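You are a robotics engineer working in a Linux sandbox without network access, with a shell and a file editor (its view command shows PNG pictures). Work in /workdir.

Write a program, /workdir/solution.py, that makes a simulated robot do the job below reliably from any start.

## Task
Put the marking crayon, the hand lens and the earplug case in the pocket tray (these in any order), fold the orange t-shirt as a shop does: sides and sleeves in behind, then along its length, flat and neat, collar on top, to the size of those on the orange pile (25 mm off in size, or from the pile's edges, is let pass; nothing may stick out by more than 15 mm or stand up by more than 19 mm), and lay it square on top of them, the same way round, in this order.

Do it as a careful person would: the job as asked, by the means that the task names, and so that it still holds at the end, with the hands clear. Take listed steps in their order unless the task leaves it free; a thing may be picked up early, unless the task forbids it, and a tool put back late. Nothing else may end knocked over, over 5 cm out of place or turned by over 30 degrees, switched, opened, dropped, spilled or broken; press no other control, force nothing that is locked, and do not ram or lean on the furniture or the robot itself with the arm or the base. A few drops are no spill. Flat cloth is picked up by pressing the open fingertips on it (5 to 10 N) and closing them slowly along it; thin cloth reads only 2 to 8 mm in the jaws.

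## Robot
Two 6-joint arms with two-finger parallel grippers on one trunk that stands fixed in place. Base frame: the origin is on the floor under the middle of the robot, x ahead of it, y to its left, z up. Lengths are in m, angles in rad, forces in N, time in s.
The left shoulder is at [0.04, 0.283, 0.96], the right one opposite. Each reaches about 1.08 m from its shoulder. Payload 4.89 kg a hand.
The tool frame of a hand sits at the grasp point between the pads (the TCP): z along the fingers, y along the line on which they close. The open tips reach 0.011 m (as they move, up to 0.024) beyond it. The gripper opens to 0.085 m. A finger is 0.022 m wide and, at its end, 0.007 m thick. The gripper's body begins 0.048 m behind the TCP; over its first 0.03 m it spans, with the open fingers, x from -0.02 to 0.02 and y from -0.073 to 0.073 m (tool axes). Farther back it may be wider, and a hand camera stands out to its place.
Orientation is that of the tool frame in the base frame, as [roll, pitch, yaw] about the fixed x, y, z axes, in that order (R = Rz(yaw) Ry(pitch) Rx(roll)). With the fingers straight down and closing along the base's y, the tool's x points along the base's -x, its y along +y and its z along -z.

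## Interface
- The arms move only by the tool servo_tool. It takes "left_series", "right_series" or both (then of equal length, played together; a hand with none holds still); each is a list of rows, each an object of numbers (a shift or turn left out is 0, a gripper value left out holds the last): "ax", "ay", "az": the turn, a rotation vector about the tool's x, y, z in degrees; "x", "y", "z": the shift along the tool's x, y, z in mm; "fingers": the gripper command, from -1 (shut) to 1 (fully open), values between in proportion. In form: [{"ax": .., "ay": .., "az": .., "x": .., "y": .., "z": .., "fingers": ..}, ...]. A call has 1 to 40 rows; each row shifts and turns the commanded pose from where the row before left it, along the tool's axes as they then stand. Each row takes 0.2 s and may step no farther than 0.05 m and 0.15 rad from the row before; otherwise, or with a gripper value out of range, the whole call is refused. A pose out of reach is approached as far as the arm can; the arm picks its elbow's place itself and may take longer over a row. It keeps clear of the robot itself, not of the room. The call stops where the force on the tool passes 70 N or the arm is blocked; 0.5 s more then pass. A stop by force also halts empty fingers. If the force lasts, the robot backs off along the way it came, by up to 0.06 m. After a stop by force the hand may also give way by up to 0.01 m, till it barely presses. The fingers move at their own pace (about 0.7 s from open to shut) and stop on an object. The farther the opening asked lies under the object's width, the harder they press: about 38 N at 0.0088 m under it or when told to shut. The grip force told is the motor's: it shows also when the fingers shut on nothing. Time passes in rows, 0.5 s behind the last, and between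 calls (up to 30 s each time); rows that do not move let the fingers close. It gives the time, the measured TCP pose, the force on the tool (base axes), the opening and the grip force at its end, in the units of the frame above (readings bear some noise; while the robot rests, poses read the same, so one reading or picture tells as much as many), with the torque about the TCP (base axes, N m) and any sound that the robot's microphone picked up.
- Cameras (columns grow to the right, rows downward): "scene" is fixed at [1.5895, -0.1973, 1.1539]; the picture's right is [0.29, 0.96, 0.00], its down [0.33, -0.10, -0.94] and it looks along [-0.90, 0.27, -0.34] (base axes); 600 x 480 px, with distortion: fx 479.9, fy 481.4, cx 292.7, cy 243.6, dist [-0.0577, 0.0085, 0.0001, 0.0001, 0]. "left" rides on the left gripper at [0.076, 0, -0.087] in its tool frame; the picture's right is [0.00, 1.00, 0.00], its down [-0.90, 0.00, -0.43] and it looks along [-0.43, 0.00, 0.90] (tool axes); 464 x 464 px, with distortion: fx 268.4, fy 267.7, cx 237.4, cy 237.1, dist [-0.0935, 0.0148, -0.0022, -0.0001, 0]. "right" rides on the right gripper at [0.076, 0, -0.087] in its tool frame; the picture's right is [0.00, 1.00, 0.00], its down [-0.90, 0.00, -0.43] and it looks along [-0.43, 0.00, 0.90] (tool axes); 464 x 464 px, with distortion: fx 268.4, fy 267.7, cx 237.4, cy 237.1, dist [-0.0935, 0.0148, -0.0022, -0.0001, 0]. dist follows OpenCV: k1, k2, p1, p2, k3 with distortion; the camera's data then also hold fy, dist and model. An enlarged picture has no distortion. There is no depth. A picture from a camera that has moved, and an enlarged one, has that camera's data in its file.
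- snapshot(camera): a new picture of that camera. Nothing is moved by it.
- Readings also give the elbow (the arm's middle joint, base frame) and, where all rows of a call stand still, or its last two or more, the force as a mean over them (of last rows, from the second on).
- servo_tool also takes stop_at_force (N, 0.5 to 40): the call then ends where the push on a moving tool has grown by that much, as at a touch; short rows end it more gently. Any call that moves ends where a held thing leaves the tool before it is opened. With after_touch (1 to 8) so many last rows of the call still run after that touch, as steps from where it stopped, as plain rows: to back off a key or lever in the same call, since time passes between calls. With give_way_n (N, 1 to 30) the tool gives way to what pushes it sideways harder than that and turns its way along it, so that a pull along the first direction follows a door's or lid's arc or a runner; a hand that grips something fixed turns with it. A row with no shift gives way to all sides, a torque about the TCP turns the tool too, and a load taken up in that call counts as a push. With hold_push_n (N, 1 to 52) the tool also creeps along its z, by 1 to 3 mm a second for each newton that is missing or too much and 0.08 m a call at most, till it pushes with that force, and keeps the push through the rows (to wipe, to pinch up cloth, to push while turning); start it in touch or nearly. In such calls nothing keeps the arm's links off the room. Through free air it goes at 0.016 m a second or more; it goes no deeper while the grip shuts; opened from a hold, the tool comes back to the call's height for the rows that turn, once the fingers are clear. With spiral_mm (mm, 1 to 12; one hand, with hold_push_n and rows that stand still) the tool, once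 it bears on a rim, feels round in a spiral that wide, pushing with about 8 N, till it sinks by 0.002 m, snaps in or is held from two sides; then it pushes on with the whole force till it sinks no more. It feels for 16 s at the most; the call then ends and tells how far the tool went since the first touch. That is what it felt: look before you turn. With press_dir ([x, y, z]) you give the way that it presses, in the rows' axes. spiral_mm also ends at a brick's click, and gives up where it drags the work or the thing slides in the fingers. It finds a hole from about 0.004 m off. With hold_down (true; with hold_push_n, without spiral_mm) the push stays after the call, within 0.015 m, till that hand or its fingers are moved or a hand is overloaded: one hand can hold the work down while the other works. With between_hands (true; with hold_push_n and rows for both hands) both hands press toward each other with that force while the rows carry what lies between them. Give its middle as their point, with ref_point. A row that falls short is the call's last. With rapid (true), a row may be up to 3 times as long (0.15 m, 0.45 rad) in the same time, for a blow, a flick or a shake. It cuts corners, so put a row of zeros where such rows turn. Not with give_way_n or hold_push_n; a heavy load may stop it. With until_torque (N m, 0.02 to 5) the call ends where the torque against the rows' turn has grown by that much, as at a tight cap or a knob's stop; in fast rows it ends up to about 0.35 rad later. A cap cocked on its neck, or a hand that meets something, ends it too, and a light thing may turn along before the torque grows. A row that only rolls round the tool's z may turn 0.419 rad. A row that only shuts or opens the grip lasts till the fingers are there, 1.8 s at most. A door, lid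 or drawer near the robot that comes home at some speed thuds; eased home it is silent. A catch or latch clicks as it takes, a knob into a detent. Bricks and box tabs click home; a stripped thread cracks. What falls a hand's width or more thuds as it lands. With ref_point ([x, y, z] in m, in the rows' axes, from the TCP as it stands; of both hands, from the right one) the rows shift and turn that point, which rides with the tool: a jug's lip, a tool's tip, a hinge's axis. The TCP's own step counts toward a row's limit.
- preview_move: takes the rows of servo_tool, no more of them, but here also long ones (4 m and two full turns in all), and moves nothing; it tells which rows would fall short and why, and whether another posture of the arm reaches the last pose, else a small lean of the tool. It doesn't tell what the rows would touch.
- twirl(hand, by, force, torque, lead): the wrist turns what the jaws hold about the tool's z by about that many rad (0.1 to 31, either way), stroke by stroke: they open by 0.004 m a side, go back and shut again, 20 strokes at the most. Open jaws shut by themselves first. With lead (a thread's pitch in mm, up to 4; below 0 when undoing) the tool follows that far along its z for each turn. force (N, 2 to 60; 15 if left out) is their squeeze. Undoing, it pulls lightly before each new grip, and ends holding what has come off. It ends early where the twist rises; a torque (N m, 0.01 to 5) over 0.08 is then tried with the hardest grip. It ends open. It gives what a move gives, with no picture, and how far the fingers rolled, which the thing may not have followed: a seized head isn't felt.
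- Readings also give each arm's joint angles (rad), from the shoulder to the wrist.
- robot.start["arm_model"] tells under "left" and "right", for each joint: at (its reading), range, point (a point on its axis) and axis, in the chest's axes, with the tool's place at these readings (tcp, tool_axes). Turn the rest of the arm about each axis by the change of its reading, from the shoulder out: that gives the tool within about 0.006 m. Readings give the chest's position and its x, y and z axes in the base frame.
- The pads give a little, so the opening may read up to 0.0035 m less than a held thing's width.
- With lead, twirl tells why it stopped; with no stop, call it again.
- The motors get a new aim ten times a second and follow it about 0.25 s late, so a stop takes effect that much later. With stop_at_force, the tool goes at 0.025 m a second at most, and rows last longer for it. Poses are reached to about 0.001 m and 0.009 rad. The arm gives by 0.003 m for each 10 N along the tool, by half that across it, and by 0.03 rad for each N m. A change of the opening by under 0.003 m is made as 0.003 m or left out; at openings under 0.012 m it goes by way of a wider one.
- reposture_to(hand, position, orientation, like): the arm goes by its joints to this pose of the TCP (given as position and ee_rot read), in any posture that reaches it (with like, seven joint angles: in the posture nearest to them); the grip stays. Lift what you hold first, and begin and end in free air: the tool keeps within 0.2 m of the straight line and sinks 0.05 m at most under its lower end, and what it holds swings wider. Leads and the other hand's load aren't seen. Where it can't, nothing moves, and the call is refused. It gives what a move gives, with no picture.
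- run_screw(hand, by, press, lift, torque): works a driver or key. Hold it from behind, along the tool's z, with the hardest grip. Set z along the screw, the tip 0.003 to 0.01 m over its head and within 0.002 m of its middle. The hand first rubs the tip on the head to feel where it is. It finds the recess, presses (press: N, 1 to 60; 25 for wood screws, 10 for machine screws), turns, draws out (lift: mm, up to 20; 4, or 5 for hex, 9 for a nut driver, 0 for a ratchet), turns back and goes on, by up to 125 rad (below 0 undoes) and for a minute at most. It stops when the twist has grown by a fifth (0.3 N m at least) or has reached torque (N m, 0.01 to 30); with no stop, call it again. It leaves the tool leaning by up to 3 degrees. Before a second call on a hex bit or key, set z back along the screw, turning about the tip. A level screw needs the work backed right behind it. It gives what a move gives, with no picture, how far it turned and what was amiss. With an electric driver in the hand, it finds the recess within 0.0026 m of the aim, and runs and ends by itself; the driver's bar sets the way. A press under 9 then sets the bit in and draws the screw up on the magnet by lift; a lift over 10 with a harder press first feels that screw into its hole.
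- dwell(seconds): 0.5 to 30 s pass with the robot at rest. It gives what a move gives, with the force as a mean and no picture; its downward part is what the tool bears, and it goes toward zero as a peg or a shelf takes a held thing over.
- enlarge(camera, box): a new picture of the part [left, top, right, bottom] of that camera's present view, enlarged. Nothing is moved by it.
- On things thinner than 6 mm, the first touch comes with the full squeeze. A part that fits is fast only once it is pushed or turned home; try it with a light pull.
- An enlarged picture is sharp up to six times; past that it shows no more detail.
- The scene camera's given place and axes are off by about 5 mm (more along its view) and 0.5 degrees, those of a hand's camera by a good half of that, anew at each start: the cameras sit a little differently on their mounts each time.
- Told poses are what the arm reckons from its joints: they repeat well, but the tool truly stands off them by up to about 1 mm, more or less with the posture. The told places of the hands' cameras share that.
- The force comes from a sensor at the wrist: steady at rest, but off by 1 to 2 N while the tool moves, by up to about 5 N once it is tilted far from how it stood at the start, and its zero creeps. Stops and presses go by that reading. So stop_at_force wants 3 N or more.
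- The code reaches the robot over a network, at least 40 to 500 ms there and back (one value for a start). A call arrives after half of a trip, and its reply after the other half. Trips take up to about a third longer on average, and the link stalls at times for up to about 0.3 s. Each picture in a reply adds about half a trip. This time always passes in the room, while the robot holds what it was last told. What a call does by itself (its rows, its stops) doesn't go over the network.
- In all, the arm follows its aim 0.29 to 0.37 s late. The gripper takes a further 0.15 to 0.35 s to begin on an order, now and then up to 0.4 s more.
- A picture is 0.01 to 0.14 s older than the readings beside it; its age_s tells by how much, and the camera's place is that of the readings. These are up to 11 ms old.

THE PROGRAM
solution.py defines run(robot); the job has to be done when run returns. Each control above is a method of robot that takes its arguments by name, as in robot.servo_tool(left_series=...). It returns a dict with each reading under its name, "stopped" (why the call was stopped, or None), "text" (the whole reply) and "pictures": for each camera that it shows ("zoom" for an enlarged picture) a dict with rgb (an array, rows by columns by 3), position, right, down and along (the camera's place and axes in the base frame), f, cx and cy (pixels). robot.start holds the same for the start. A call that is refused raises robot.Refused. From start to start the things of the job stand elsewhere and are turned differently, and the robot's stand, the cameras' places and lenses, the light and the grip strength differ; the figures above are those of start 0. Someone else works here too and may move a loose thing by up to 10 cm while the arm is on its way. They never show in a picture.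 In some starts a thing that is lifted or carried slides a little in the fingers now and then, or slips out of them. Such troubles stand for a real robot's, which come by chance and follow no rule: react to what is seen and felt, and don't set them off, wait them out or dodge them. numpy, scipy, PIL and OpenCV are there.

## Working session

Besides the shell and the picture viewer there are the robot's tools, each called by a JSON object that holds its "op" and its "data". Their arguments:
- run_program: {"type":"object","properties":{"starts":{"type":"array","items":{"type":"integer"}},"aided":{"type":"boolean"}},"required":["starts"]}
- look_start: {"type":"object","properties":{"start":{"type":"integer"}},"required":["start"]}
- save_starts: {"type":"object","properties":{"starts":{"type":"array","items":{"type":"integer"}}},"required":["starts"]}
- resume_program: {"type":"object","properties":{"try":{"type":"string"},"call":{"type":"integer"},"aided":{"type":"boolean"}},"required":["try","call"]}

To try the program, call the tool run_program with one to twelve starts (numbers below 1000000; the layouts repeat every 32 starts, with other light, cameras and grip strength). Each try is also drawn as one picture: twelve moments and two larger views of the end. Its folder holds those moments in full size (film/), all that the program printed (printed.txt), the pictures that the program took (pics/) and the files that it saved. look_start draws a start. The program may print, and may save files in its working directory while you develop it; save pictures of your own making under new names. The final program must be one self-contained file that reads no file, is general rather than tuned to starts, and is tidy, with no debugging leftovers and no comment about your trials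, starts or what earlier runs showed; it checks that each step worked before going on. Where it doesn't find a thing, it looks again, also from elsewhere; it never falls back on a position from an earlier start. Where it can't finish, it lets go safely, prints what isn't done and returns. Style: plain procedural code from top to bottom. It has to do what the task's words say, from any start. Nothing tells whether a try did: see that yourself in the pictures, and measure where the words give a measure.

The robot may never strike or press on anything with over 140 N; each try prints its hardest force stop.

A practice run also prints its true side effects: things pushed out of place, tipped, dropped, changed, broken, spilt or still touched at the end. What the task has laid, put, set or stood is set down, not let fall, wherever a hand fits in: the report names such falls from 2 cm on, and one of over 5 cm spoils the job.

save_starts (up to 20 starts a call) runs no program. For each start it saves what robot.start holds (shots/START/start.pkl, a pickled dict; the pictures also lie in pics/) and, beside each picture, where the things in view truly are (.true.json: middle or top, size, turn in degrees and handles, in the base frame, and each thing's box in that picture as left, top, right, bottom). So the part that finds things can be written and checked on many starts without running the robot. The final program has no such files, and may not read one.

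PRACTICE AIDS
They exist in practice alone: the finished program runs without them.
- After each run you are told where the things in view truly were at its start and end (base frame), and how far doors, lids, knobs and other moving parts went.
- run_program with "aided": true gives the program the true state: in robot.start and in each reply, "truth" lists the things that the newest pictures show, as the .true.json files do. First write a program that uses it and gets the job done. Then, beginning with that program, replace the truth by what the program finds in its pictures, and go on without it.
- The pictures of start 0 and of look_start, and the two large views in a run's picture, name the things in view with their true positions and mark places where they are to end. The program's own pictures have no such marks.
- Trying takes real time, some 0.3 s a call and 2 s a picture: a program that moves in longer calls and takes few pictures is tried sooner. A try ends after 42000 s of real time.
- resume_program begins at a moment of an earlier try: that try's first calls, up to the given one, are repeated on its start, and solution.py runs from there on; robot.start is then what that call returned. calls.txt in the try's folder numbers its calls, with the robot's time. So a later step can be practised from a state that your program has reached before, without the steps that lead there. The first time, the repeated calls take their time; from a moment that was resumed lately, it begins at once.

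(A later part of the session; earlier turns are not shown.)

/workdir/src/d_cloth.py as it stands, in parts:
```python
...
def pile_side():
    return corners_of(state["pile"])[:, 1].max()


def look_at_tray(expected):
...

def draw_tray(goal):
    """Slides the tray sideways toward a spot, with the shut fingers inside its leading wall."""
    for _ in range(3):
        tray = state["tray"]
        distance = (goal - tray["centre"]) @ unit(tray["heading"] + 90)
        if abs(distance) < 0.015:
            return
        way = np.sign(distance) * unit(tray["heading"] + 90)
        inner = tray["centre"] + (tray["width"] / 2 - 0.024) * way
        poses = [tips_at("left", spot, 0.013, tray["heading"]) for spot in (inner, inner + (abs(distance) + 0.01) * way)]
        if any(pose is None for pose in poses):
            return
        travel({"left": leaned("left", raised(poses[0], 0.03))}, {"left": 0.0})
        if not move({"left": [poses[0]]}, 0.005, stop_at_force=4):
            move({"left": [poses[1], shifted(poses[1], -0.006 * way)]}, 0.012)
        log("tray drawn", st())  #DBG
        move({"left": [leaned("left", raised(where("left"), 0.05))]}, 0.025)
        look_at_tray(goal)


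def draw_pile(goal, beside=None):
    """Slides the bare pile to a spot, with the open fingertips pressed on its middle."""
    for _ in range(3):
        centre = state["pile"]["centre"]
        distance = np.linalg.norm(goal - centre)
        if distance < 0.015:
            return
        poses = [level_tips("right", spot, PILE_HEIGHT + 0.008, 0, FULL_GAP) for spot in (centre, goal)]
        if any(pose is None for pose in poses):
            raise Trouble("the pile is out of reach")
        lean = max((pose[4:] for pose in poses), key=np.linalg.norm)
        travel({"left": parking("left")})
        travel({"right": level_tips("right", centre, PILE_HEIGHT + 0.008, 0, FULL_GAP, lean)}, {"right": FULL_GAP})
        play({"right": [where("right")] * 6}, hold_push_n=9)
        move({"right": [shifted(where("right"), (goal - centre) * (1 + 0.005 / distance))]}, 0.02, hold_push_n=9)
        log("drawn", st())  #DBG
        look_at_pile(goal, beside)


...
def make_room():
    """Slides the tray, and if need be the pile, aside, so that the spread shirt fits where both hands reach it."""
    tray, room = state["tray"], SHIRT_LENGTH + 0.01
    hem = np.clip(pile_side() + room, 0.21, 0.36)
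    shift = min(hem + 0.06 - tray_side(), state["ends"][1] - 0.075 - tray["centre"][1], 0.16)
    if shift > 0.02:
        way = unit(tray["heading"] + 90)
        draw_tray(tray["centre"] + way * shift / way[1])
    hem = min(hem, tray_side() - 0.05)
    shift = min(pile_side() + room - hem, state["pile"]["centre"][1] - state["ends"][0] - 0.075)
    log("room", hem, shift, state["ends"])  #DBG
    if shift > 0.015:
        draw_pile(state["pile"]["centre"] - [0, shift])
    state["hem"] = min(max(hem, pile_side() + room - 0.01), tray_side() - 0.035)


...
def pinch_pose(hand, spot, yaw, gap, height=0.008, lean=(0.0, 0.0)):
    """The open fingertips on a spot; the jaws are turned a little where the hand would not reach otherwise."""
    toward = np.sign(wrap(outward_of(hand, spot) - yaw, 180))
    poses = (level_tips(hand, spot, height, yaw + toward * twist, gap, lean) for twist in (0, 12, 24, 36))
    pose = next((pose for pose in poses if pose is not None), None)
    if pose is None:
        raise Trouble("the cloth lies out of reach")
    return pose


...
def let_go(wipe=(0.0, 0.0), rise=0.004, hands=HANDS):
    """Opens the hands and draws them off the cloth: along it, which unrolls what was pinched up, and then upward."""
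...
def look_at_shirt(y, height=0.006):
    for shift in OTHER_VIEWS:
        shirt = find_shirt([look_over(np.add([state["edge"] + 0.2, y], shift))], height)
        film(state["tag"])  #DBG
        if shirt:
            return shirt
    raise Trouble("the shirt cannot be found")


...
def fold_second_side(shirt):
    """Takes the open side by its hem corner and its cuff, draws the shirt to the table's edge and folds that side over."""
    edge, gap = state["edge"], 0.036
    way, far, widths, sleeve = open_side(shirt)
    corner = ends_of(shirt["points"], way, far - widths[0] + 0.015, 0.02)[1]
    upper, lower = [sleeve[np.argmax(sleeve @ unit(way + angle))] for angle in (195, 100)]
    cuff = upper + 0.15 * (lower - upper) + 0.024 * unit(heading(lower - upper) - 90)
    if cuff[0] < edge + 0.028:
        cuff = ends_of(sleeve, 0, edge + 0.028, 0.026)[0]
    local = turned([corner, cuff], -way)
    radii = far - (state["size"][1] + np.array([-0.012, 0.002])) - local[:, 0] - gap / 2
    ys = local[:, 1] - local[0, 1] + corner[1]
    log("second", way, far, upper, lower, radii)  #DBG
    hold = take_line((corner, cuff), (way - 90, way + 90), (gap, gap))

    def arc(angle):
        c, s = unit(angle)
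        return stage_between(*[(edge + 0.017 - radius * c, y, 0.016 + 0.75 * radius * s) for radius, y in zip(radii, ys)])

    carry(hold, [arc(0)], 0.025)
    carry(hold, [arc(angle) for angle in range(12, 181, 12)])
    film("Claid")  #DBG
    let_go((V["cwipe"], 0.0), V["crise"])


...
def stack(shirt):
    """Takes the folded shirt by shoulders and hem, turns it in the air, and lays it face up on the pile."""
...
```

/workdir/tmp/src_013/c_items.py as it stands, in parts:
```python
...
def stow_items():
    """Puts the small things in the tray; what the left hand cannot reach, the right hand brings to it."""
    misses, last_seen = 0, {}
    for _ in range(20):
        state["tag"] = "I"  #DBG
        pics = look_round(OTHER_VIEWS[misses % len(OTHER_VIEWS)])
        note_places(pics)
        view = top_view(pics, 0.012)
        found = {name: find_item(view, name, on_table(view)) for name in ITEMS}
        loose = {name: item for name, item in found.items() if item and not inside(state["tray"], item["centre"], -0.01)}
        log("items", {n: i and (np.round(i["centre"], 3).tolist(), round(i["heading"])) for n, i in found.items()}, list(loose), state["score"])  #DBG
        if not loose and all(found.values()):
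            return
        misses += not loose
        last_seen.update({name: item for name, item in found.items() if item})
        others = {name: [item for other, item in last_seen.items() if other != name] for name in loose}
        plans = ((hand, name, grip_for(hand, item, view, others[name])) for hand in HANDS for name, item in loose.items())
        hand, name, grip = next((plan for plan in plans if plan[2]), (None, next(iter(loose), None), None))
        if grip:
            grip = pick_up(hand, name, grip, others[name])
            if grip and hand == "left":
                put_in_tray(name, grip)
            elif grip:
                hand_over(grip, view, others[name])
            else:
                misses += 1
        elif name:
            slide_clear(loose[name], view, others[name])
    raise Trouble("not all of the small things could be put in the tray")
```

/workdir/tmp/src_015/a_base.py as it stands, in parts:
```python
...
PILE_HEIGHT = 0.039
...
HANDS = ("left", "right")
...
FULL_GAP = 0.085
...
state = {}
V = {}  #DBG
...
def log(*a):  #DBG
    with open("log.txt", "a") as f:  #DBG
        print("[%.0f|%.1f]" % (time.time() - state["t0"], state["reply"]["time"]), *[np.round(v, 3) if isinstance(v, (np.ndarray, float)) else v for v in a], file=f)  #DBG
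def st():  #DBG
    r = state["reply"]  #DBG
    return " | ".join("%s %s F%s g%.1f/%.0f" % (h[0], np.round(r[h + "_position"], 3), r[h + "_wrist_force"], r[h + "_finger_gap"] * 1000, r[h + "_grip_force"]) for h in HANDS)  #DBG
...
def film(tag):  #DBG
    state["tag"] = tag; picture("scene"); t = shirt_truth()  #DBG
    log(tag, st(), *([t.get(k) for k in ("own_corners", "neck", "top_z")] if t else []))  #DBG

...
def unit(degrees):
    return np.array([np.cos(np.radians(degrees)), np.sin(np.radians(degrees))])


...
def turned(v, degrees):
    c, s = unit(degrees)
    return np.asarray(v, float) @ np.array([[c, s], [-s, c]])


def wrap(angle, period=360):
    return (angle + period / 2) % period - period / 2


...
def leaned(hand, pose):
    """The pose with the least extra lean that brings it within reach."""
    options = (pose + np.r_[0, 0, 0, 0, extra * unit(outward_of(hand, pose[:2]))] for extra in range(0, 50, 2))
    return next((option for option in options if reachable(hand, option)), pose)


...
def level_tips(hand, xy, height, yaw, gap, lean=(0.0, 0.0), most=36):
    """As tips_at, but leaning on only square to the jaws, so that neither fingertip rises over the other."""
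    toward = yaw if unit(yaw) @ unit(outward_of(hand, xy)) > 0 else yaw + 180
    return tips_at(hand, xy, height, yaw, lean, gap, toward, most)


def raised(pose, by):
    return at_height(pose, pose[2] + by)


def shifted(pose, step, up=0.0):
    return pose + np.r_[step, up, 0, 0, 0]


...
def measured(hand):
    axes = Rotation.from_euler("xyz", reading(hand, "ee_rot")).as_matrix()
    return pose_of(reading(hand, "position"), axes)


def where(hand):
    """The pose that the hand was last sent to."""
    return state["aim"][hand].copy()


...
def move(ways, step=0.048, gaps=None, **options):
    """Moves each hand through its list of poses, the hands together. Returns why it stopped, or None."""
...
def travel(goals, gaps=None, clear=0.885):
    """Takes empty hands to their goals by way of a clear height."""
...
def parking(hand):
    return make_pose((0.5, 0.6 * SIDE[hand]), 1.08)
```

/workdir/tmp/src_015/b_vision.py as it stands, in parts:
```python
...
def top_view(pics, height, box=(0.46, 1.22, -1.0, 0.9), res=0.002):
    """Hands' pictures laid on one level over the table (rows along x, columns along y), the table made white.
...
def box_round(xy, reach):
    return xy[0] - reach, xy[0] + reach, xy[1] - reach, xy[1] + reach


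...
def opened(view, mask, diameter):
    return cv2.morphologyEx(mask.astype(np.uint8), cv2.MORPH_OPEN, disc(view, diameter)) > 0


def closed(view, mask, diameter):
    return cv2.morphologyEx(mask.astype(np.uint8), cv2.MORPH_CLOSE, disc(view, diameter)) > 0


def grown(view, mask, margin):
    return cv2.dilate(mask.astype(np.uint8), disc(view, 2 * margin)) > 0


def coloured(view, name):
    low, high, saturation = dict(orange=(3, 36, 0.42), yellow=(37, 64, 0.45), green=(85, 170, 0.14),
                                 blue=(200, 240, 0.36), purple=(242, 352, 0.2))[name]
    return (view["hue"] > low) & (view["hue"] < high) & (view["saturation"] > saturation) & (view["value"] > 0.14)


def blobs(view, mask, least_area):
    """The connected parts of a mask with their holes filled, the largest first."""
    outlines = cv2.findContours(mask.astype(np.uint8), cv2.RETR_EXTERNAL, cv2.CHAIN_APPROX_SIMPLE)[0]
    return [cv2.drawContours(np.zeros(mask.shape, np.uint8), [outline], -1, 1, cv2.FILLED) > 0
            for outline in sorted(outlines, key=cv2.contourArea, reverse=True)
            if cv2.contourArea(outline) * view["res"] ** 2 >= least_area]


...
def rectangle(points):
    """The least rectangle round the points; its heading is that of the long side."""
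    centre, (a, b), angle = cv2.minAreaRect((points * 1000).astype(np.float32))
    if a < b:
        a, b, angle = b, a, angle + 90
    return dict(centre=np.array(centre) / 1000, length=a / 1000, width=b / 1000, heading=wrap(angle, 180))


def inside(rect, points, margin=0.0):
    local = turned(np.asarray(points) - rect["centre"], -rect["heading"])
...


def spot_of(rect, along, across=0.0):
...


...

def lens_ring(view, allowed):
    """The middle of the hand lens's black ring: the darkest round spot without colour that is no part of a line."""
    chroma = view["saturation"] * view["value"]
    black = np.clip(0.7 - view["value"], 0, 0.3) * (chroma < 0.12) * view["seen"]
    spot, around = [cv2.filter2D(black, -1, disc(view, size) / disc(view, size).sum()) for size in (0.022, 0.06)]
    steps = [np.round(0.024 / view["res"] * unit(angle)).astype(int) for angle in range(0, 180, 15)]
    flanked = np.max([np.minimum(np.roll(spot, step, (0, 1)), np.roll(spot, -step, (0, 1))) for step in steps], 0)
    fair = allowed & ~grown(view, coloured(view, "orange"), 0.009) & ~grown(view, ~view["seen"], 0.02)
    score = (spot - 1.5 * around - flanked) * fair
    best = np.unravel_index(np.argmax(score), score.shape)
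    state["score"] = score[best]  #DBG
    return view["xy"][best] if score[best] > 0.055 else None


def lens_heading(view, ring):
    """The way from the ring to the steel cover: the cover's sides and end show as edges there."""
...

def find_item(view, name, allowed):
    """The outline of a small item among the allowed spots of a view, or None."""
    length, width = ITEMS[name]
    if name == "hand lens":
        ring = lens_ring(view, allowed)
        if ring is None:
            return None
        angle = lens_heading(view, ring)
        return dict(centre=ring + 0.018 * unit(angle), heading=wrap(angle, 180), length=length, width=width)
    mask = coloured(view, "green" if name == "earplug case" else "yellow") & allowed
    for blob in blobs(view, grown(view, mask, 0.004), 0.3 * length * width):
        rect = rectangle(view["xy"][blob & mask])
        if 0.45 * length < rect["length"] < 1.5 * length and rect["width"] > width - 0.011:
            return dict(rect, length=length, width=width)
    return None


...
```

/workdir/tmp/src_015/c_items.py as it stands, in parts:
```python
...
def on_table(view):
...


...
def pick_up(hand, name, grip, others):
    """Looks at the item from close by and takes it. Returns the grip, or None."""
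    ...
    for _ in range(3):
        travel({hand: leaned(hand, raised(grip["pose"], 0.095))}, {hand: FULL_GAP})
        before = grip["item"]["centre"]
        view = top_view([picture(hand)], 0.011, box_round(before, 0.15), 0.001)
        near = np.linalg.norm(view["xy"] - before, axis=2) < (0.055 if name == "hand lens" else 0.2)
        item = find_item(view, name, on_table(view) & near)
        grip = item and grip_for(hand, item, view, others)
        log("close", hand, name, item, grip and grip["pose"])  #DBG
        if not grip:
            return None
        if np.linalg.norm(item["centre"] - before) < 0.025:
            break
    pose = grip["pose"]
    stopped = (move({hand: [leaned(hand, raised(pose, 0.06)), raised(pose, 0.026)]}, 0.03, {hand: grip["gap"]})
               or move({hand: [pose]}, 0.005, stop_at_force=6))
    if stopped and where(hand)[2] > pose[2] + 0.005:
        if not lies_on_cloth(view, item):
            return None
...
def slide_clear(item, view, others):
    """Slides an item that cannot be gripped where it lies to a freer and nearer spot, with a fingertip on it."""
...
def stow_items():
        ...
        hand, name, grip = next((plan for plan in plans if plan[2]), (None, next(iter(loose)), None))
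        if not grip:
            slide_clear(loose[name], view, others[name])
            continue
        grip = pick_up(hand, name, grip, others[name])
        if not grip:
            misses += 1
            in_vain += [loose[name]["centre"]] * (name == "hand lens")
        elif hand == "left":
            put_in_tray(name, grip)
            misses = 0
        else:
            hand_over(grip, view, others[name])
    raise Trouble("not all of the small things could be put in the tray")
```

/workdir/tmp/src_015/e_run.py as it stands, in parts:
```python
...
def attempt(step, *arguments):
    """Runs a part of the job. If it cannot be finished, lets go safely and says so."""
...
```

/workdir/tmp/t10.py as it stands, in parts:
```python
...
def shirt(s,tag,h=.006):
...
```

```bash
cd /workdir; cat > tmp/t14.py <<'E'
import pickle,sys,numpy as np,cv2
G={}; exec(open('src/a_base.py').read()+open('src/b_vision.py').read()+open('src/c_items.py').read(),G); globals().update(G)
D=pickle.load(open('tmp/lensdata.pk','rb'))
def slopes(view):
    solid = np.any([coloured(view, name) for name in ("orange", "yellow", "green", "blue")], 0)
    things = closed(view, opened(view, solid, 0.007), 0.03) | ~view["seen"]
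    grey = cv2.GaussianBlur(np.minimum(view["rgb"].mean(2),1.3), (0, 0), 0.0012 / view["res"])
    plain = ~grown(view, things, 0.007)
    return [np.where(plain, g, 0) / view["res"] for g in np.gradient(grey)]
def corner(view,gx,gy,s=.011):
    a,b,c=[cv2.GaussianBlur(g,(0,0),s/view["res"]) for g in (gx*gx,gx*gy,gy*gy)]
    return np.sqrt(np.maximum((a+c)/2-np.hypot((a-c)/2,b),0))
def pose(view,gx,gy,spot):
    g=np.hypot(gx,gy); near=np.linalg.norm(view['xy']-spot,axis=2)<.045
    m=(g>0.3*g[near].max())&near
    b=blobs(view,closed(view,m,.012),0)
    return rectangle(view['xy'][b[0]])
res=[]; cells=[]
for k,o in enumerate(D):
    state.update(edge=o['edge'],tray=o['tray'],pile=o['pile'])
    c=np.array(o['lens']['centre'][:2])
    if inside(o['tray'],c,0.01) or o['lens']['centre'][2]>.76: continue
    if o['kind']=='far': view=top_view(o['pics'],.012)
    else:
        if np.linalg.norm(o['pics'][0]['position'][:2]-c)>.11: continue
        view=top_view(o['pics'],.011,box_round(c,.15),.001)
    al=on_table(view)&~inside(o['tray'],view['xy'],.004)&(view['x']>o['edge']+.012)
    d=np.linalg.norm(view['xy']-c,axis=2)
    if not view['seen'][d<.03].all(): continue
    gx,gy=slopes(view); gx,gy=gx*al,gy*al
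    s=corner(view,gx,gy)*al
    f=np.where(d>.06,s,0); i=np.unravel_index(f.argmax(),f.shape)
    j=np.unravel_index(np.where(d<.035,s,0).argmax(),f.shape)
    r=pose(view,gx,gy,view['xy'][j]); e=turned(r['centre']-c,-o['lens']['yaw']-90)
    res.append((o['name'],o['kind'],s[d<.035].max(),f.max(),view['xy'][i].round(2),c,e,wrap(r['heading']-o['lens']['yaw']-90,180),r['length'],r['width'],view['rgb'][max(i[0]-30,0):i[0]+30,max(i[1]-30,0):i[1]+30].copy(),view['rgb'][max(j[0]-40,0):j[0]+40,max(j[1]-40,0):j[1]+40].copy()))
sh=lambda a:cv2.resize(np.uint8(np.clip(a[...,::-1]*170,0,255)),(150,150),interpolation=cv2.INTER_CUBIC)
rows=[]
for kind in('far','near'):
    r=[x for x in res if x[1]==kind]
    print(kind,len(r),'true',np.percentile([x[2] for x in r],[0,2,10,50]).round(1),'false',np.percentile([x[3] for x in r],[50,90,98,100]).round(1))
    w=sorted(r,key=lambda x:x[2]/(x[3]+1e-6))[:10]
    for x in w[:5]: print(x[0],round(x[2],1),round(x[3],1),x[4],x[5])
    rows.append(np.hstack([sh(x[10]) for x in w]))
    print('err along/across/angle',np.percentile(np.abs([x[6] for x in r]),[50,95,100],axis=0).round(4).T,np.percentile(np.abs([x[7] for x in r]),[50,95,100]).round(1),'size',np.percentile([x[8:10] for x in r],[0,50,100],axis=0).round(3).T)
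    w=sorted(r,key=lambda x:-abs(x[7]))[:10]; print([round(x[7]) for x in w])
    rows.append(np.hstack([sh(x[11]) for x in w]))
cv2.imwrite('tmp/s.png',np.vstack(rows))
E
time python3 tmp/t14.py
```

```text
far 225 true [29.4 30.4 32.  39.5] false [14.3 16.9 19.1 21.7]
014_start1052/p023_I_right.pkl 31.9 21.7 [ 0.71 -0.33] [ 0.965 -0.412]
014_start1052/p006_I_right.pkl 31.7 20.3 [ 0.68 -0.19] [ 0.965 -0.41 ]
015_start1532/p009_I_right.pkl 33.5 20.4 [ 0.68 -0.19] [ 0.965 -0.41 ]
014_start1052/p020_I_right.pkl 31.2 18.9 [ 0.68 -0.19] [ 0.965 -0.41 ]
014_start1052/p016_I_right.pkl 31.6 18.0 [ 0.68 -0.19] [ 0.965 -0.41 ]
err along/across/angle [[0.0045 0.0108 0.0152]
 [0.0036 0.0096 0.0158]] [10.3 32.6 41.6] size [[0.051 0.057 0.069]
 [0.022 0.034 0.043]]
[42, 41, 41, 40, 40, 39, -39, -38, -37, -36]
near 75 true [41.4 41.9 44.3 51.8] false [ 6.5 12.2 14.9 15.5]
013_start481/p038_I_left.pkl 48.8 15.5 [ 0.74 -0.36] [ 0.63  -0.273]
013_start481/p043_I_left.pkl 48.3 14.8 [ 0.74 -0.36] [ 0.63  -0.273]
013_start481/p035_I_left.pkl 48.6 14.9 [ 0.74 -0.36] [ 0.63  -0.273]
013_start481/p032_I_left.pkl 50.0 14.9 [ 0.74 -0.36] [ 0.63  -0.273]
014_start945/p024_I_left.pkl 51.8 13.9 [ 0.73 -0.1 ] [ 0.679 -0.235]
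err along/across/angle [[0.0018 0.0055 0.0166]
 [0.0017 0.0035 0.005 ]] [ 3.   7.7 16.7] size [[0.031 0.059 0.071]
 [0.02  0.027 0.041]]
[17, 11, -9, -8, 7, -7, 7, 7, 6, 6]
real	0m48.740s
user	0m46.175s
sys	0m3.876s
```

View /workdir/tmp/s.png

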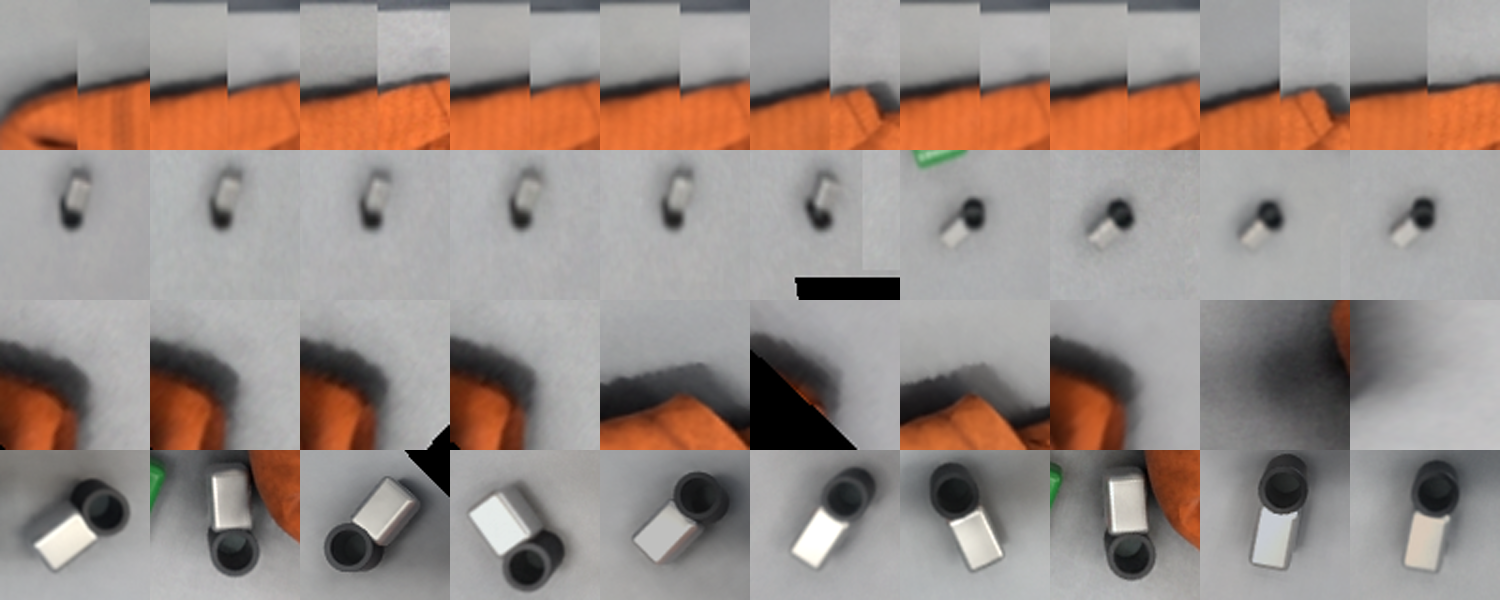

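```bash
cd /workdir; python3 - <<'E'
s=open('src/b_vision.py').read()
a=s.index('def lens_ring'); b=s.index('def find_item')
new='''def bare_slopes(view, allowed):
    """The slopes of brightness along x and y on the bare table, and on whatever without colour lies on the cloth."""
    cloth = coloured(view, "orange")
    others = np.any([coloured(view, name) for name in ("yellow", "green", "blue", "purple")], 0)
    others = grown(view, closed(view, opened(view, others, 0.007), 0.03) | ~view["seen"], 0.007)
    on_cloth = grown(view, opened(view, ndimage.binary_fill_holes(cloth) & ~cloth, 0.014), 0.004)
    bare = allowed & ~others & (on_cloth | ~grown(view, closed(view, opened(view, cloth, 0.007), 0.012), 0.007))
    grey = cv2.GaussianBlur(np.minimum(view["rgb"].mean(2), 1.3), (0, 0), 0.0012 / view["res"])
    return [slope * bare / view["res"] for slope in np.gradient(grey)]


def find_lens(view, allowed):
    """The middle and heading of the hand lens: the spot with sharp edges in all directions, fitted with its outline."""
    gx, gy = bare_slopes(view, allowed & (view["x"] > state["edge"] + 0.01))
    xx, xy, yy = [cv2.GaussianBlur(product, (0, 0), 0.011 / view["res"]) for product in (gx * gx, gx * gy, gy * gy)]
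    score = ((xx + yy) / 2 - np.hypot((xx - yy) / 2, xy)) * allowed
    state["score"] = max(score.max(), 0) ** 0.5  #DBG
    if score.max() < 24 ** 2:
        return None
    outline = [(np.array([-0.016, 0]) + 0.0115 * unit(normal), normal) for normal in range(60, 301, 30)]
    outline += [((along, 0.0105 * side), 90) for along in np.linspace(0.002, 0.024, 5) for side in (1, -1)]
    outline += [((0.027, across), 0) for across in (-0.006, 0, 0.006)]
    steps = np.arange(-0.024, 0.0241, 0.0015)
    middles = view["xy"].reshape(-1, 2)[np.argmax(score)] + np.stack(np.meshgrid(steps, steps), -1).reshape(-1, 2)

    def edge(angle, point, normal):
        index = (middles + turned(point, angle) - view["xy"][0, 0]).T / view["res"]
        slope = np.array([ndimage.map_coordinates(g, index, order=1) for g in (gx, gy)])
        return np.sqrt(np.abs(unit(angle + normal) @ slope))

    fits = {angle: sum(edge(angle, *mark) for mark in outline) for angle in range(0, 360, 4)}
    angle = max(fits, key=lambda angle: fits[angle].max())
    return middles[np.argmax(fits[angle])], wrap(angle, 180)


'''
s=s[:a]+new+s[b:]
s=s.replace('''        ring = lens_ring(view, allowed)
        if ring is None:
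            return None
        angle = lens_heading(view, ring)
        return dict(centre=ring + 0.018 * unit(angle), heading=wrap(angle, 180), length=length, width=width)
''','''        lens = find_lens(view, allowed)
        return lens and dict(centre=lens[0], heading=lens[1], length=length, width=width)
''')
open('src/b_vision.py','w').write(s)
E
cat > tmp/t14.py <<'E'
import pickle,sys,numpy as np,cv2,time
G={}; exec(open('src/a_base.py').read()+open('src/b_vision.py').read()+open('src/c_items.py').read(),G); globals().update(G)
D=pickle.load(open('tmp/lensdata.pk','rb'))
res=[]; T=0; oc=[]
for k,o in enumerate(D):
    state.update(edge=o['edge'],tray=o['tray'],pile=o['pile'])
    c=np.array(o['lens']['centre'][:2])
    if inside(o['tray'],c,0.01) or o['lens']['centre'][2]>.76: continue
    if o['kind']=='far':
        if k%2: continue
        view=top_view(o['pics'],.012)
    else:
        if np.linalg.norm(o['pics'][0]['position'][:2]-c)>.11: continue
        view=top_view(o['pics'],.011,box_round(c,.15),.001)
    al=on_table(view)&~inside(o['tray'],view['xy'],.004)
    d=np.linalg.norm(view['xy']-c,axis=2)
    if not view['seen'][d<.03].all(): continue
    t=time.time(); r=find_item(view,'hand lens',al); T=max(T,time.time()-t); s=state['score']
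    find_item(view,'hand lens',al&(d>.05)); f=state['score']
    if r is None: print('MISS',o['name'],s); continue
    e=turned(r['centre']-c,-o['lens']['yaw']-90); j=np.round((c-view['xy'][0,0])/view['res']).astype(int)
    res.append((o['name'],o['kind'],s,f,e,wrap(r['heading']-o['lens']['yaw']-90,180),view['rgb'][max(j[0]-40,0):j[0]+40,max(j[1]-40,0):j[1]+40].copy()))
    if o['kind']=='far' and k%8==0:
        m=inside(dict(r,length=.056,width=.024),view['xy']); org=coloured(view,'orange')&~inside(o['pile'],view['xy'],.03)
        dt=ndimage.distance_transform_edt(org); p=np.array(np.unravel_index(dt.argmax(),dt.shape)); sft=tuple(p-j)
        rgb=np.where(np.roll(m,sft,(0,1))[...,None],np.roll(view['rgb'],sft,(0,1)),view['rgb'])
        v=dict(view,rgb=rgb); v['hue'],v['saturation'],v['value']=cv2.split(cv2.cvtColor(rgb,cv2.COLOR_RGB2HSV))
        q=find_item(v,'hand lens',al&(d>.05)); oc.append((round(state['score']),q and round(np.linalg.norm(q['centre']-r['centre']-(p-j)*.002)*1000)))
print('time',T,'on cloth',oc)
sh=lambda a:cv2.resize(np.uint8(np.clip(a[...,::-1]*170,0,255)),(150,150),interpolation=cv2.INTER_CUBIC)
rows=[]
for kind in('far','near'):
    r=[x for x in res if x[1]==kind]
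    print(kind,len(r),'true',np.percentile([x[2] for x in r],[0,2,10,50]).round(1),'false',np.percentile([x[3] for x in r],[50,90,98,100]).round(1))
    print('err along/across/angle',np.percentile(np.abs([x[4] for x in r]),[50,95,100],axis=0).round(4).T,np.percentile(np.abs([x[5] for x in r]),[50,95,100]).round(1))
    w=sorted(r,key=lambda x:-abs(x[5]))[:10]; print([(x[0][4:18],round(x[5])) for x in w])
    rows.append(np.hstack([sh(x[6]) for x in w]))
cv2.imwrite('tmp/s.png',np.vstack(rows))
E
time python3 tmp/t14.py
```

```text
time 0.5795228481292725 on cloth [(38, 0), (38, 2), (44, 1), (42, 2), (25, 2), (27, 2), (36, 2), (36, 1), (34, 1), (37, 1), (36, 2), (51, 2), (41, 1), (41, 1), (31, 1), (44, 1), (30, 2), (37, 1), (35, 2), (47, 1), (27, 2), (36, 1), (44, 0), (46, 0), (36, 1), (40, 2), (44, 2), (34, 1), (47, 2), (38, 1), (37, 2), (51, 1)]
far 109 true [30.3 30.6 32.  39.4] false [15.9 18.6 20.5 21.8]
err along/across/angle [[0.0031 0.0065 0.0102]
 [0.0025 0.0066 0.0169]] [ 2.  15.2 24. ]
[('start1052/p023', -24), ('start454/p013_', -16), ('start454/p016_', -16), ('start904/p006_', 16), ('start904/p009_', 16), ('start904/p020_', 16), ('start668/p013_', 14), ('start668/p016_', 14), ('start668/p019_', 14), ('start1354/p004', 14)]
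near 75 true [41.4 41.9 44.3 51.8] false [ 5.7 12.3 14.9 15.5]
err along/across/angle [[0.0021 0.0056 0.0065]
 [0.0016 0.0045 0.0063]] [2.  6.3 7. ]
[('start481/p032_', -7), ('start481/p035_', -7), ('start1354/p016', -7), ('start1458/p022', 7), ('start1532/p024', -6), ('start481/p038_', 5), ('start481/p043_', 5), ('start904/p024_', 5), ('start1488/p019', -5), ('start419/p024_', 4)]
real	1m39.511s
user	1m38.027s
sys	0m2.077s
```

```bash
cd /workdir; cat > tmp/t15.py <<'E'
import numpy as np
G={}; exec(open('src/a_base.py').read(),G); globals().update(G)
for x in (.63,.64,.66):
  for tw in (0,12,24,36,48,60):
    best=None
    for y in np.arange(.2,.55,.005):
        p=level_tips('right',np.array([x,y]),.008,tw,.055,30*unit(0))
        if p is not None: best=(round(y,3),p[4:].round(0))
    print(x,tw,best)
for side in (4,8,12):
    for tw in (0,24,36):
        for y in np.arange(.2,.55,.005):
            p=level_tips('right',np.array([.635,y]),.008,tw,.055,30*unit(tw)+side*unit(tw+90))
            if p is not None: best=(round(y,3),p[4:].round(0))
        print('side',side,tw,best)
E
python3 tmp/t15.py; grep -E "laid|second|pinch|Claid| C " runs/015_start1253/log.txt | cut -c1-300; for s in 1154 1321 1354 1420; do grep -A8 "STEP 3" runs/015_start$s/log.txt | grep pinch | cut -c1-200; done
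```

```text
0.63 0 (np.float64(0.39), array([34.,  0.]))
0.63 12 (np.float64(0.4), array([38.,  2.]))
0.63 24 (np.float64(0.41), array([39.,  4.]))
0.63 36 (np.float64(0.425), array([41.,  8.]))
0.63 48 (np.float64(0.44), array([42., 13.]))
0.63 60 (np.float64(0.46), array([42., 21.]))
0.64 0 (np.float64(0.385), array([36.,  0.]))
0.64 12 (np.float64(0.395), array([38.,  2.]))
0.64 24 (np.float64(0.405), array([39.,  4.]))
0.64 36 (np.float64(0.42), array([41.,  8.]))
0.64 48 (np.float64(0.435), array([42., 13.]))
0.64 60 (np.float64(0.455), array([42., 21.]))
0.66 0 (np.float64(0.375), array([36.,  0.]))
0.66 12 (np.float64(0.38), array([36.,  1.]))
0.66 24 (np.float64(0.39), array([39.,  4.]))
0.66 36 (np.float64(0.405), array([41.,  8.]))
0.66 48 (np.float64(0.42), array([42., 13.]))
0.66 60 (np.float64(0.44), array([42., 21.]))
side 4 0 (np.float64(0.4), array([34.,  4.]))
side 4 24 (np.float64(0.445), array([31., 18.]))
side 4 36 (np.float64(0.455), array([27., 24.]))
side 8 0 (np.float64(0.415), array([34.,  8.]))
side 8 24 (np.float64(0.455), array([31., 23.]))
side 8 36 (np.float64(0.465), array([26., 29.]))
side 12 0 (np.float64(0.43), array([36., 12.]))
side 12 24 (np.float64(0.465), array([30., 26.]))
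side 12 36 (np.float64(0.47), array([24., 32.]))
[360|135.9] pinch {'left': [0.83, 0.551, 0.766, -88.909, 0.0, 0.0], 'right': [0.744, 0.145, 0.778, 1.091, 0.0, 0.0]}
[1382|166.3] laid [  1.047   0.389   0.774 -89.858  17.9     1.792] [ 1.046 -0.179  0.775 -0.058 25.796  2.674]
[1558|173.7] pinch {'left': [0.743, 0.364, 0.768, -90.603, 0.0, 0.0], 'right': [0.737, -0.226, 0.768, 89.397, 0.0, 0.0]}
[2511|201.4] laid [  1.063   0.39    0.775 -89.953  21.966   2.25 ] [ 1.06  -0.219  0.773 90.262 27.975  2.096]
[2735|209.1] second 0.0 1.092 [ 0.564 -0.086] [0.636 0.028] [0.064 0.183]
[2735|209.1] pinch {'left': [0.741, 0.422, 0.77, -90.0, 0.0, 0.0], 'right': [0.608, -0.102, 0.77, 90.0, 0.0, 0.0]}
[3559|232.0] Claid l [0.661 0.422 0.78 ] F[0.3, -1.4, 0.7] g2.4/44 | r [ 0.78  -0.101  0.78 ] F[-0.6, 0.0, 1.8] g2.7/13 [[0.657, 0.428, 0.763], [0.777, 0.401, 0.758], [0.704, -0.148, 0.745], [0.773, -0.113, 0.755]] [0.732, -0.236, 0.742] 0.776
[3745|238.8] C l [0.499 0.598 1.08 ] F[0.8, -1.2, 0.1] g84.8/0 | r [0.65  0.061 1.22 ] F[-0.7, 0.3, -1.0] g85.2/0 [[0.689, 0.428, 0.762], [0.777, 0.401, 0.758], [0.703, -0.148, 0.745], [0.784, -0.122, 0.76]] [0.732, -0.236, 0.742] 0.772
[5485|468.9] pinch {'left': [0.846, 0.349, 0.767, 0.366, 0.0, 0.0], 'right': [0.636, 0.347, 0.77, 0.366, 29.999, 0.192]}
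[4209|323.9] pinch {'left': [0.845, 0.302, 0.767, 1.566, 0.0, 0.0], 'right': [0.605, 0.296, 0.77, 1.566, 29.989, 0.82]}
[3692|231.1] pinch {'left': [0.839, 0.334, 0.767, 1.979, 0.0, 0.0], 'right': [0.621, 0.327, 0.77, 1.979, 29.982, 1.036]}
[4113|316.9] pinch {'left': [0.846, 0.254, 0.767, 0.896, 0.0, 0.0], 'right': [0.628, 0.251, 0.77, 0.896, 29.996, 0.469]}
```

```bash
cd /workdir; python3 - <<'E'
s=open('src/c_items.py').read()
old=s[s.index('        if not grip:\n            slide_clear'):s.index('        elif hand == "left":\n            put_in_tray')]
new='''        if grip:
            grip = pick_up(hand, name, grip, others[name])
        else:
            slide_clear(loose[name], view, others[name])
        if not grip:
            misses += 1
            in_vain += [loose[name]["centre"]] * (name == "hand lens")
'''
s=s.replace(old,new)
open('src/c_items.py','w').write(s)

s=open('src/d_cloth.py').read()
a=s.index('def draw_tray'); b=s.index('def draw_pile')
s=s[:a]+'''def slide_tray(goal):
    """Slides the tray sideways toward a spot by its left wall: drawn from inside to the left, pushed from outside to the right."""
    for _ in range(3):
        tray = state["tray"]
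        way = unit(tray["heading"] + 90)
        distance = (goal - tray["centre"]) @ way
        if abs(distance) < 0.015:
            return
        beyond, slack, yaw, gap = (-0.024, 0.01, 0, 0.0) if distance > 0 else (0.036, 0.025, -90, FULL_GAP)
        start, way = tray["centre"] + (tray["width"] / 2 + beyond) * way, np.sign(distance) * way
        spots = start, start + (abs(distance) + slack) * way
        poses = [level_tips("left", spot, 0.013, tray["heading"] + yaw, gap) for spot in spots]
        if any(pose is None for pose in poses):
            return
        travel({"left": leaned("left", raised(poses[0], 0.03))}, {"left": gap})
        if not move({"left": [poses[0]]}, 0.005, stop_at_force=4):
            move({"left": [poses[1], shifted(poses[1], -0.006 * way)]}, 0.012)
        log("tray slid", st())  #DBG
        move({"left": [leaned("left", raised(where("left"), 0.05))]}, 0.025)
        look_at_tray(goal)


'''+s[b:]
s=s.replace('draw_tray(','slide_tray(')
s=s.replace('''state["pile"]["centre"][1] - state["ends"][0] - 0.075)''','''state["pile"]["centre"][1] - state["ends"][0] - 0.065)''')
s=s.replace('for twist in (0, 12, 24, 36))','for twist in (0, 12, 24, 36, 48))')
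s=s.replace('''np.add([state["edge"] + 0.2, y], shift)''','''np.add([0.82, y], shift)''')
s=s.replace('''    ys = local[:, 1] - local[0, 1] + corner[1]
''','''    spare = max(shirt["points"][:, 1].min() - pile_side() - 0.012, 0)
    ys = local[:, 1] - local[0, 1] + corner[1] - np.clip(corner[1] - 0.38, 0, spare)
''')
open('src/d_cloth.py','w').write(s)

s=open('src/e_run.py').read()
s=s.replace('draw_tray(','slide_tray(')
open('src/e_run.py','w').write(s)
E
grep -n "307\.\|308\.\|306\." runs/015_start1354/calls.txt; grep -E "\] (places|room|tray |stack)" runs/015_start1354/log.txt | cut -c1-330
cat > src/x_resume.py <<'E'


def stroke_collar():
    pile, gap = state["pile"], 0.07
    for across in V["lanes"]:
        poses = [level_tips("right", spot_of(pile, along, across), PILE_HEIGHT + height, pile["heading"], gap) for along, height in V["stroke"]]
        travel({"right": raised(poses[0], 0.04)}, {"right": gap})
        for pose in poses:
            move({"right": [pose]}, 0.02); log("stroke", st())
        film("stroke")


def run(robot):
    state.update(robot=robot, reply=robot.start, gap={hand: 0.0 for hand in HANDS})
    state["aim"] = {hand: measured(hand) for hand in HANDS}
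    state["t0"] = time.time()
    state.update(edge=0.584, pile_height=PILE_HEIGHT + 0.015, size=(0.365, 0.283),
                 pile=dict(centre=np.array([0.69357, -0.3652]), length=0.3628, width=0.2834, heading=0.902))
    pile = state["pile"]
    log("stack", 0, 0, pile)
    V.update(lanes=(0.075, -0.075), stroke=((0.035, 0.015), (0.09, 0.013), (0.15, 0.008), (0.205, 0.008)), pat=0.01, rows=(0.05, 0.0, -0.05, -0.1, -0.14))
    let_go(0.1 * unit(pile["heading"]))
    travel({"left": parking("left")}, {"left": FULL_GAP})
    film("S0")
    stroke_collar()
    attempt(pat_flat)
E
python3 dev/build.py a_base b_vision c_items d_cloth e_run x_resume
```

```text
170:170 307.7 s servo_tool
171:171 307.8 s snapshot
[7|1.5] places 0.578 {'centre': array([0.8818562 , 0.42777463]), 'length': 0.23032386779785155, 'width': 0.141755615234375, 'heading': 16.8583984375} {'centre': array([ 0.81439819, -0.52668445]), 'length': 0.3668206787109375, 'width': 0.286030029296875, 'heading': 2.070030689239502}
[65|23.0] tray check 0.0
[134|51.1] tray check 0.0
[278|108.7] tray check 0.0
[318|127.1] tray drawn l [0.848 0.54  0.777] F[0.0, 0.4, 0.0] g0.0/21 | r [ 0.66  -0.252  1.22 ] F[0.9, -0.4, -0.4] g85.2/0
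[328|131.4] tray {'centre': array([0.86254504, 0.49456122]), 'length': 0.224701904296875, 'width': 0.14190899658203124, 'heading': 16.782644271850586}
[328|131.4] room 0.33 0.0 (np.float64(-0.688231098106372), np.float64(0.6270042312769379))
[5613|315.3] stack 0.0 844 {'centre': array([ 0.69357013, -0.36520361]), 'length': 0.3627738952636719, 'width': 0.28339791870117187, 'heading': 0.902221143245697}
[6237|378.4] tray {'centre': array([0.86263013, 0.49456207]), 'length': 0.2249524841308594, 'width': 0.14211940002441406, 'heading': 16.53483772277832}
[6255|387.4] tray drawn l [0.897 0.378 0.777] F[-0.2, 0.6, -0.1] g0.0/22 | r [ 0.5   -0.6    1.081] F[-0.3, 0.0, -0.6] g85.2/0
[6265|391.7] tray {'centre': array([0.87978748, 0.43073093]), 'length': 0.2246817932128906, 'width': 0.14236981201171875, 'heading': 18.004159927368164}
1468 lines
```

{"op": "resume_program", "data": {"try": "015_start1354", "call": 170, "aided": true}}

```text
start 1354: the program ran to its end; ended at 366 s after 33 calls; force stops 0; side effects: wj pile was pushed out of place; picture: runs/016_start1354/film.png
truly, at the start (base frame, m): marking crayon middle [0.678, -0.254, 0.748], turned -176.0 degrees; pocket tray top [0.889, 0.427, 0.744], turned -73.0 degrees; hand lens middle [0.989, -0.251, 0.749], turned -124.0 degrees; earplug case middle [0.745, -0.267, 0.75], turned 23.0 degrees; orange t-shirt middle [0.811, 0.061, 0.758], its own corners (two of the hem, then the upper outer ends) [[0.868, 0.318, 0.742], [0.882, 0.253, 0.742], [0.917, 0.174, 0.773], [0.738, 0.065, 0.768]], the middle of its top edge [0.842, -0.09, 0.755], 28% lying open
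truly, at the end (base frame, m): marking crayon middle [0.805, 0.471, 0.752], turned -162.0 degrees; pocket tray top [0.869, 0.494, 0.744], turned -73.0 degrees; hand lens middle [0.922, 0.501, 0.753], turned -169.0 degrees; earplug case middle [0.866, 0.493, 0.754], turned 107.0 degrees; orange t-shirt middle [0.81, -0.346, 0.787], its own corners (two of the hem, then the upper outer ends) [[0.851, -0.324, 0.785], [0.852, -0.391, 0.789], [0.884, -0.284, 0.783], [0.89, -0.39, 0.775]], the middle of its top edge [0.92, -0.346, 0.744], 24% lying open; folded orange t-shirt middle [0.703, -0.367, 0.769], turned -89.0 degrees; folded orange t-shirt middle [0.709, -0.364, 0.749], turned -92.0 degrees
```

```bash
cd /workdir; cut -c1-330 runs/016_start1354/log.txt; ls runs/016_start1354 | tr '\n' ' '; cat > dev/raw.py <<'E'
"""python3 dev/raw.py out.png cols H pkl... : montage of saved pictures (scene ones cropped round the point given by env C=x,y)"""
import sys,pickle,cv2,numpy as np,os
out,cols,H=sys.argv[1],int(sys.argv[2]),int(sys.argv[3]); cells=[]
for f in sys.argv[4:]:
    pic=pickle.load(open(f,'rb'))[0]; a=np.ascontiguousarray(pic['rgb'][:,:,::-1])
    if pic['camera']=='scene':
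        q=np.array([float(v) for v in os.environ.get('C','0.75,-0.37').split(',')]+[0.8])-pic['position']; z=q@pic['along']
        u,v=pic['cx']+pic['f']*(q@pic['right'])/z,pic['cy']+pic['f']*(q@pic['down'])/z; h=int(pic['f']*.22/z)
        a=cv2.getRectSubPix(a,(2*h,2*h),(float(u),float(v)))
    a=cv2.resize(a,(H,H),interpolation=cv2.INTER_CUBIC); t=f.split('start')[-1][:-4]
    cv2.putText(a,t,(3,14),0,.5,(0,0,0),3); cv2.putText(a,t,(3,14),0,.5,(0,255,255),1); cells.append(a)
while len(cells)%cols: cells.append(cells[0]*0)
cv2.imwrite(out,np.vstack([np.hstack(cells[i:i+cols]) for i in range(0,len(cells),cols)]))
E
python3 dev/raw.py tmp/s.png 5 380 runs/016_start1354/p*.pkl
```

```text
[0|307.7] stack 0 0 {'centre': array([ 0.69357, -0.3652 ]), 'length': 0.3628, 'width': 0.2834, 'heading': 0.902}
[125|315.7] S0 l [0.501 0.601 1.075] F[0.1, 0.1, -0.1] g85.2/0 | r [ 0.87  -0.474  0.877] F[0.1, -0.2, -0.5] g30.0/0 [[0.817, -0.33, 0.795], [0.787, -0.394, 0.792], [0.774, -0.304, 0.793], [0.765, -0.415, 0.788]] [0.801, -0.349, 0.817] 0.826
[140|320.4] stroke l [0.501 0.601 1.075] F[-0.4, 0.4, -0.9] g85.2/0 | r [ 0.728 -0.29   0.81 ] F[-0.3, 0.1, 0.6] g70.5/0
[169|322.0] stroke l [0.501 0.601 1.075] F[-0.3, 0.8, -0.5] g85.2/0 | r [ 0.782 -0.289  0.808] F[-1.5, -0.3, 0.8] g70.5/0
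[204|323.6] stroke l [0.501 0.601 1.075] F[-0.2, 0.7, -0.5] g85.2/0 | r [ 0.842 -0.288  0.802] F[-2.4, -0.3, 2.1] g70.5/0
[235|325.1] stroke l [0.501 0.601 1.075] F[-0.3, 0.6, -0.3] g85.2/0 | r [ 0.897 -0.287  0.802] F[-1.0, -0.4, -0.1] g69.9/0
[239|325.1] stroke l [0.501 0.601 1.075] F[-0.3, 0.6, -0.3] g85.2/0 | r [ 0.897 -0.287  0.802] F[-1.0, -0.4, -0.1] g69.9/0 [[0.831, -0.332, 0.783], [0.793, -0.392, 0.788], [0.855, -0.304, 0.788], [0.786, -0.408, 0.788]] [0.91, -0.368, 0.762] 0.855
[293|329.6] stroke l [0.501 0.601 1.076] F[0.0, -0.1, -0.1] g85.2/0 | r [ 0.73  -0.44   0.809] F[0.4, -0.4, 0.1] g69.9/0
[325|331.1] stroke l [0.501 0.601 1.076] F[-0.2, -0.3, -0.4] g85.2/0 | r [ 0.784 -0.438  0.808] F[-1.0, 0.0, -0.4] g70.5/0
[365|332.7] stroke l [0.501 0.601 1.076] F[0.1, -0.1, -0.5] g85.2/0 | r [ 0.844 -0.438  0.804] F[-4.0, 0.1, 4.7] g70.9/2
[396|334.1] stroke l [0.501 0.601 1.076] F[0.0, 0.0, -0.2] g85.2/0 | r [ 0.9   -0.438  0.802] F[-0.8, -0.1, -0.2] g69.9/0
[401|334.1] stroke l [0.501 0.601 1.076] F[0.0, 0.0, -0.2] g85.2/0 | r [ 0.9   -0.438  0.802] F[-0.8, -0.1, -0.2] g69.9/0 [[0.851, -0.324, 0.785], [0.854, -0.39, 0.784], [0.884, -0.284, 0.783], [0.89, -0.388, 0.773]] [0.92, -0.346, 0.744] 0.842
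[448|338.0] S2 l [0.5   0.601 1.076] F[0.2, 0.2, 0.2] g85.2/0 | r [ 0.663 -0.295  1.079] F[0.2, -0.4, -0.8] g69.9/0 [[0.851, -0.324, 0.785], [0.852, -0.391, 0.789], [0.884, -0.284, 0.783], [0.89, -0.39, 0.775]] [0.92, -0.346, 0.744] 0.843
[618|365.7] S3 l [0.501 0.601 1.076] F[-0.6, 0.6, 0.0] g85.2/0 | r [ 0.663 -0.295  1.08 ] F[0.0, 0.2, -0.6] g69.9/0 [[0.851, -0.324, 0.785], [0.852, -0.391, 0.789], [0.884, -0.284, 0.783], [0.89, -0.39, 0.775]] [0.92, -0.346, 0.744] 0.834
calls.txt film film.png log.txt p001_S0_scene.pkl p002_stroke_scene.pkl p003_stroke_scene.pkl p004_S2_right.pkl p005_S2_right.pkl p006_S2_scene.pkl p007_S3_right.pkl p008_S3_right.pkl p009_S3_scene.pkl pics printed.txt solution.py 
```

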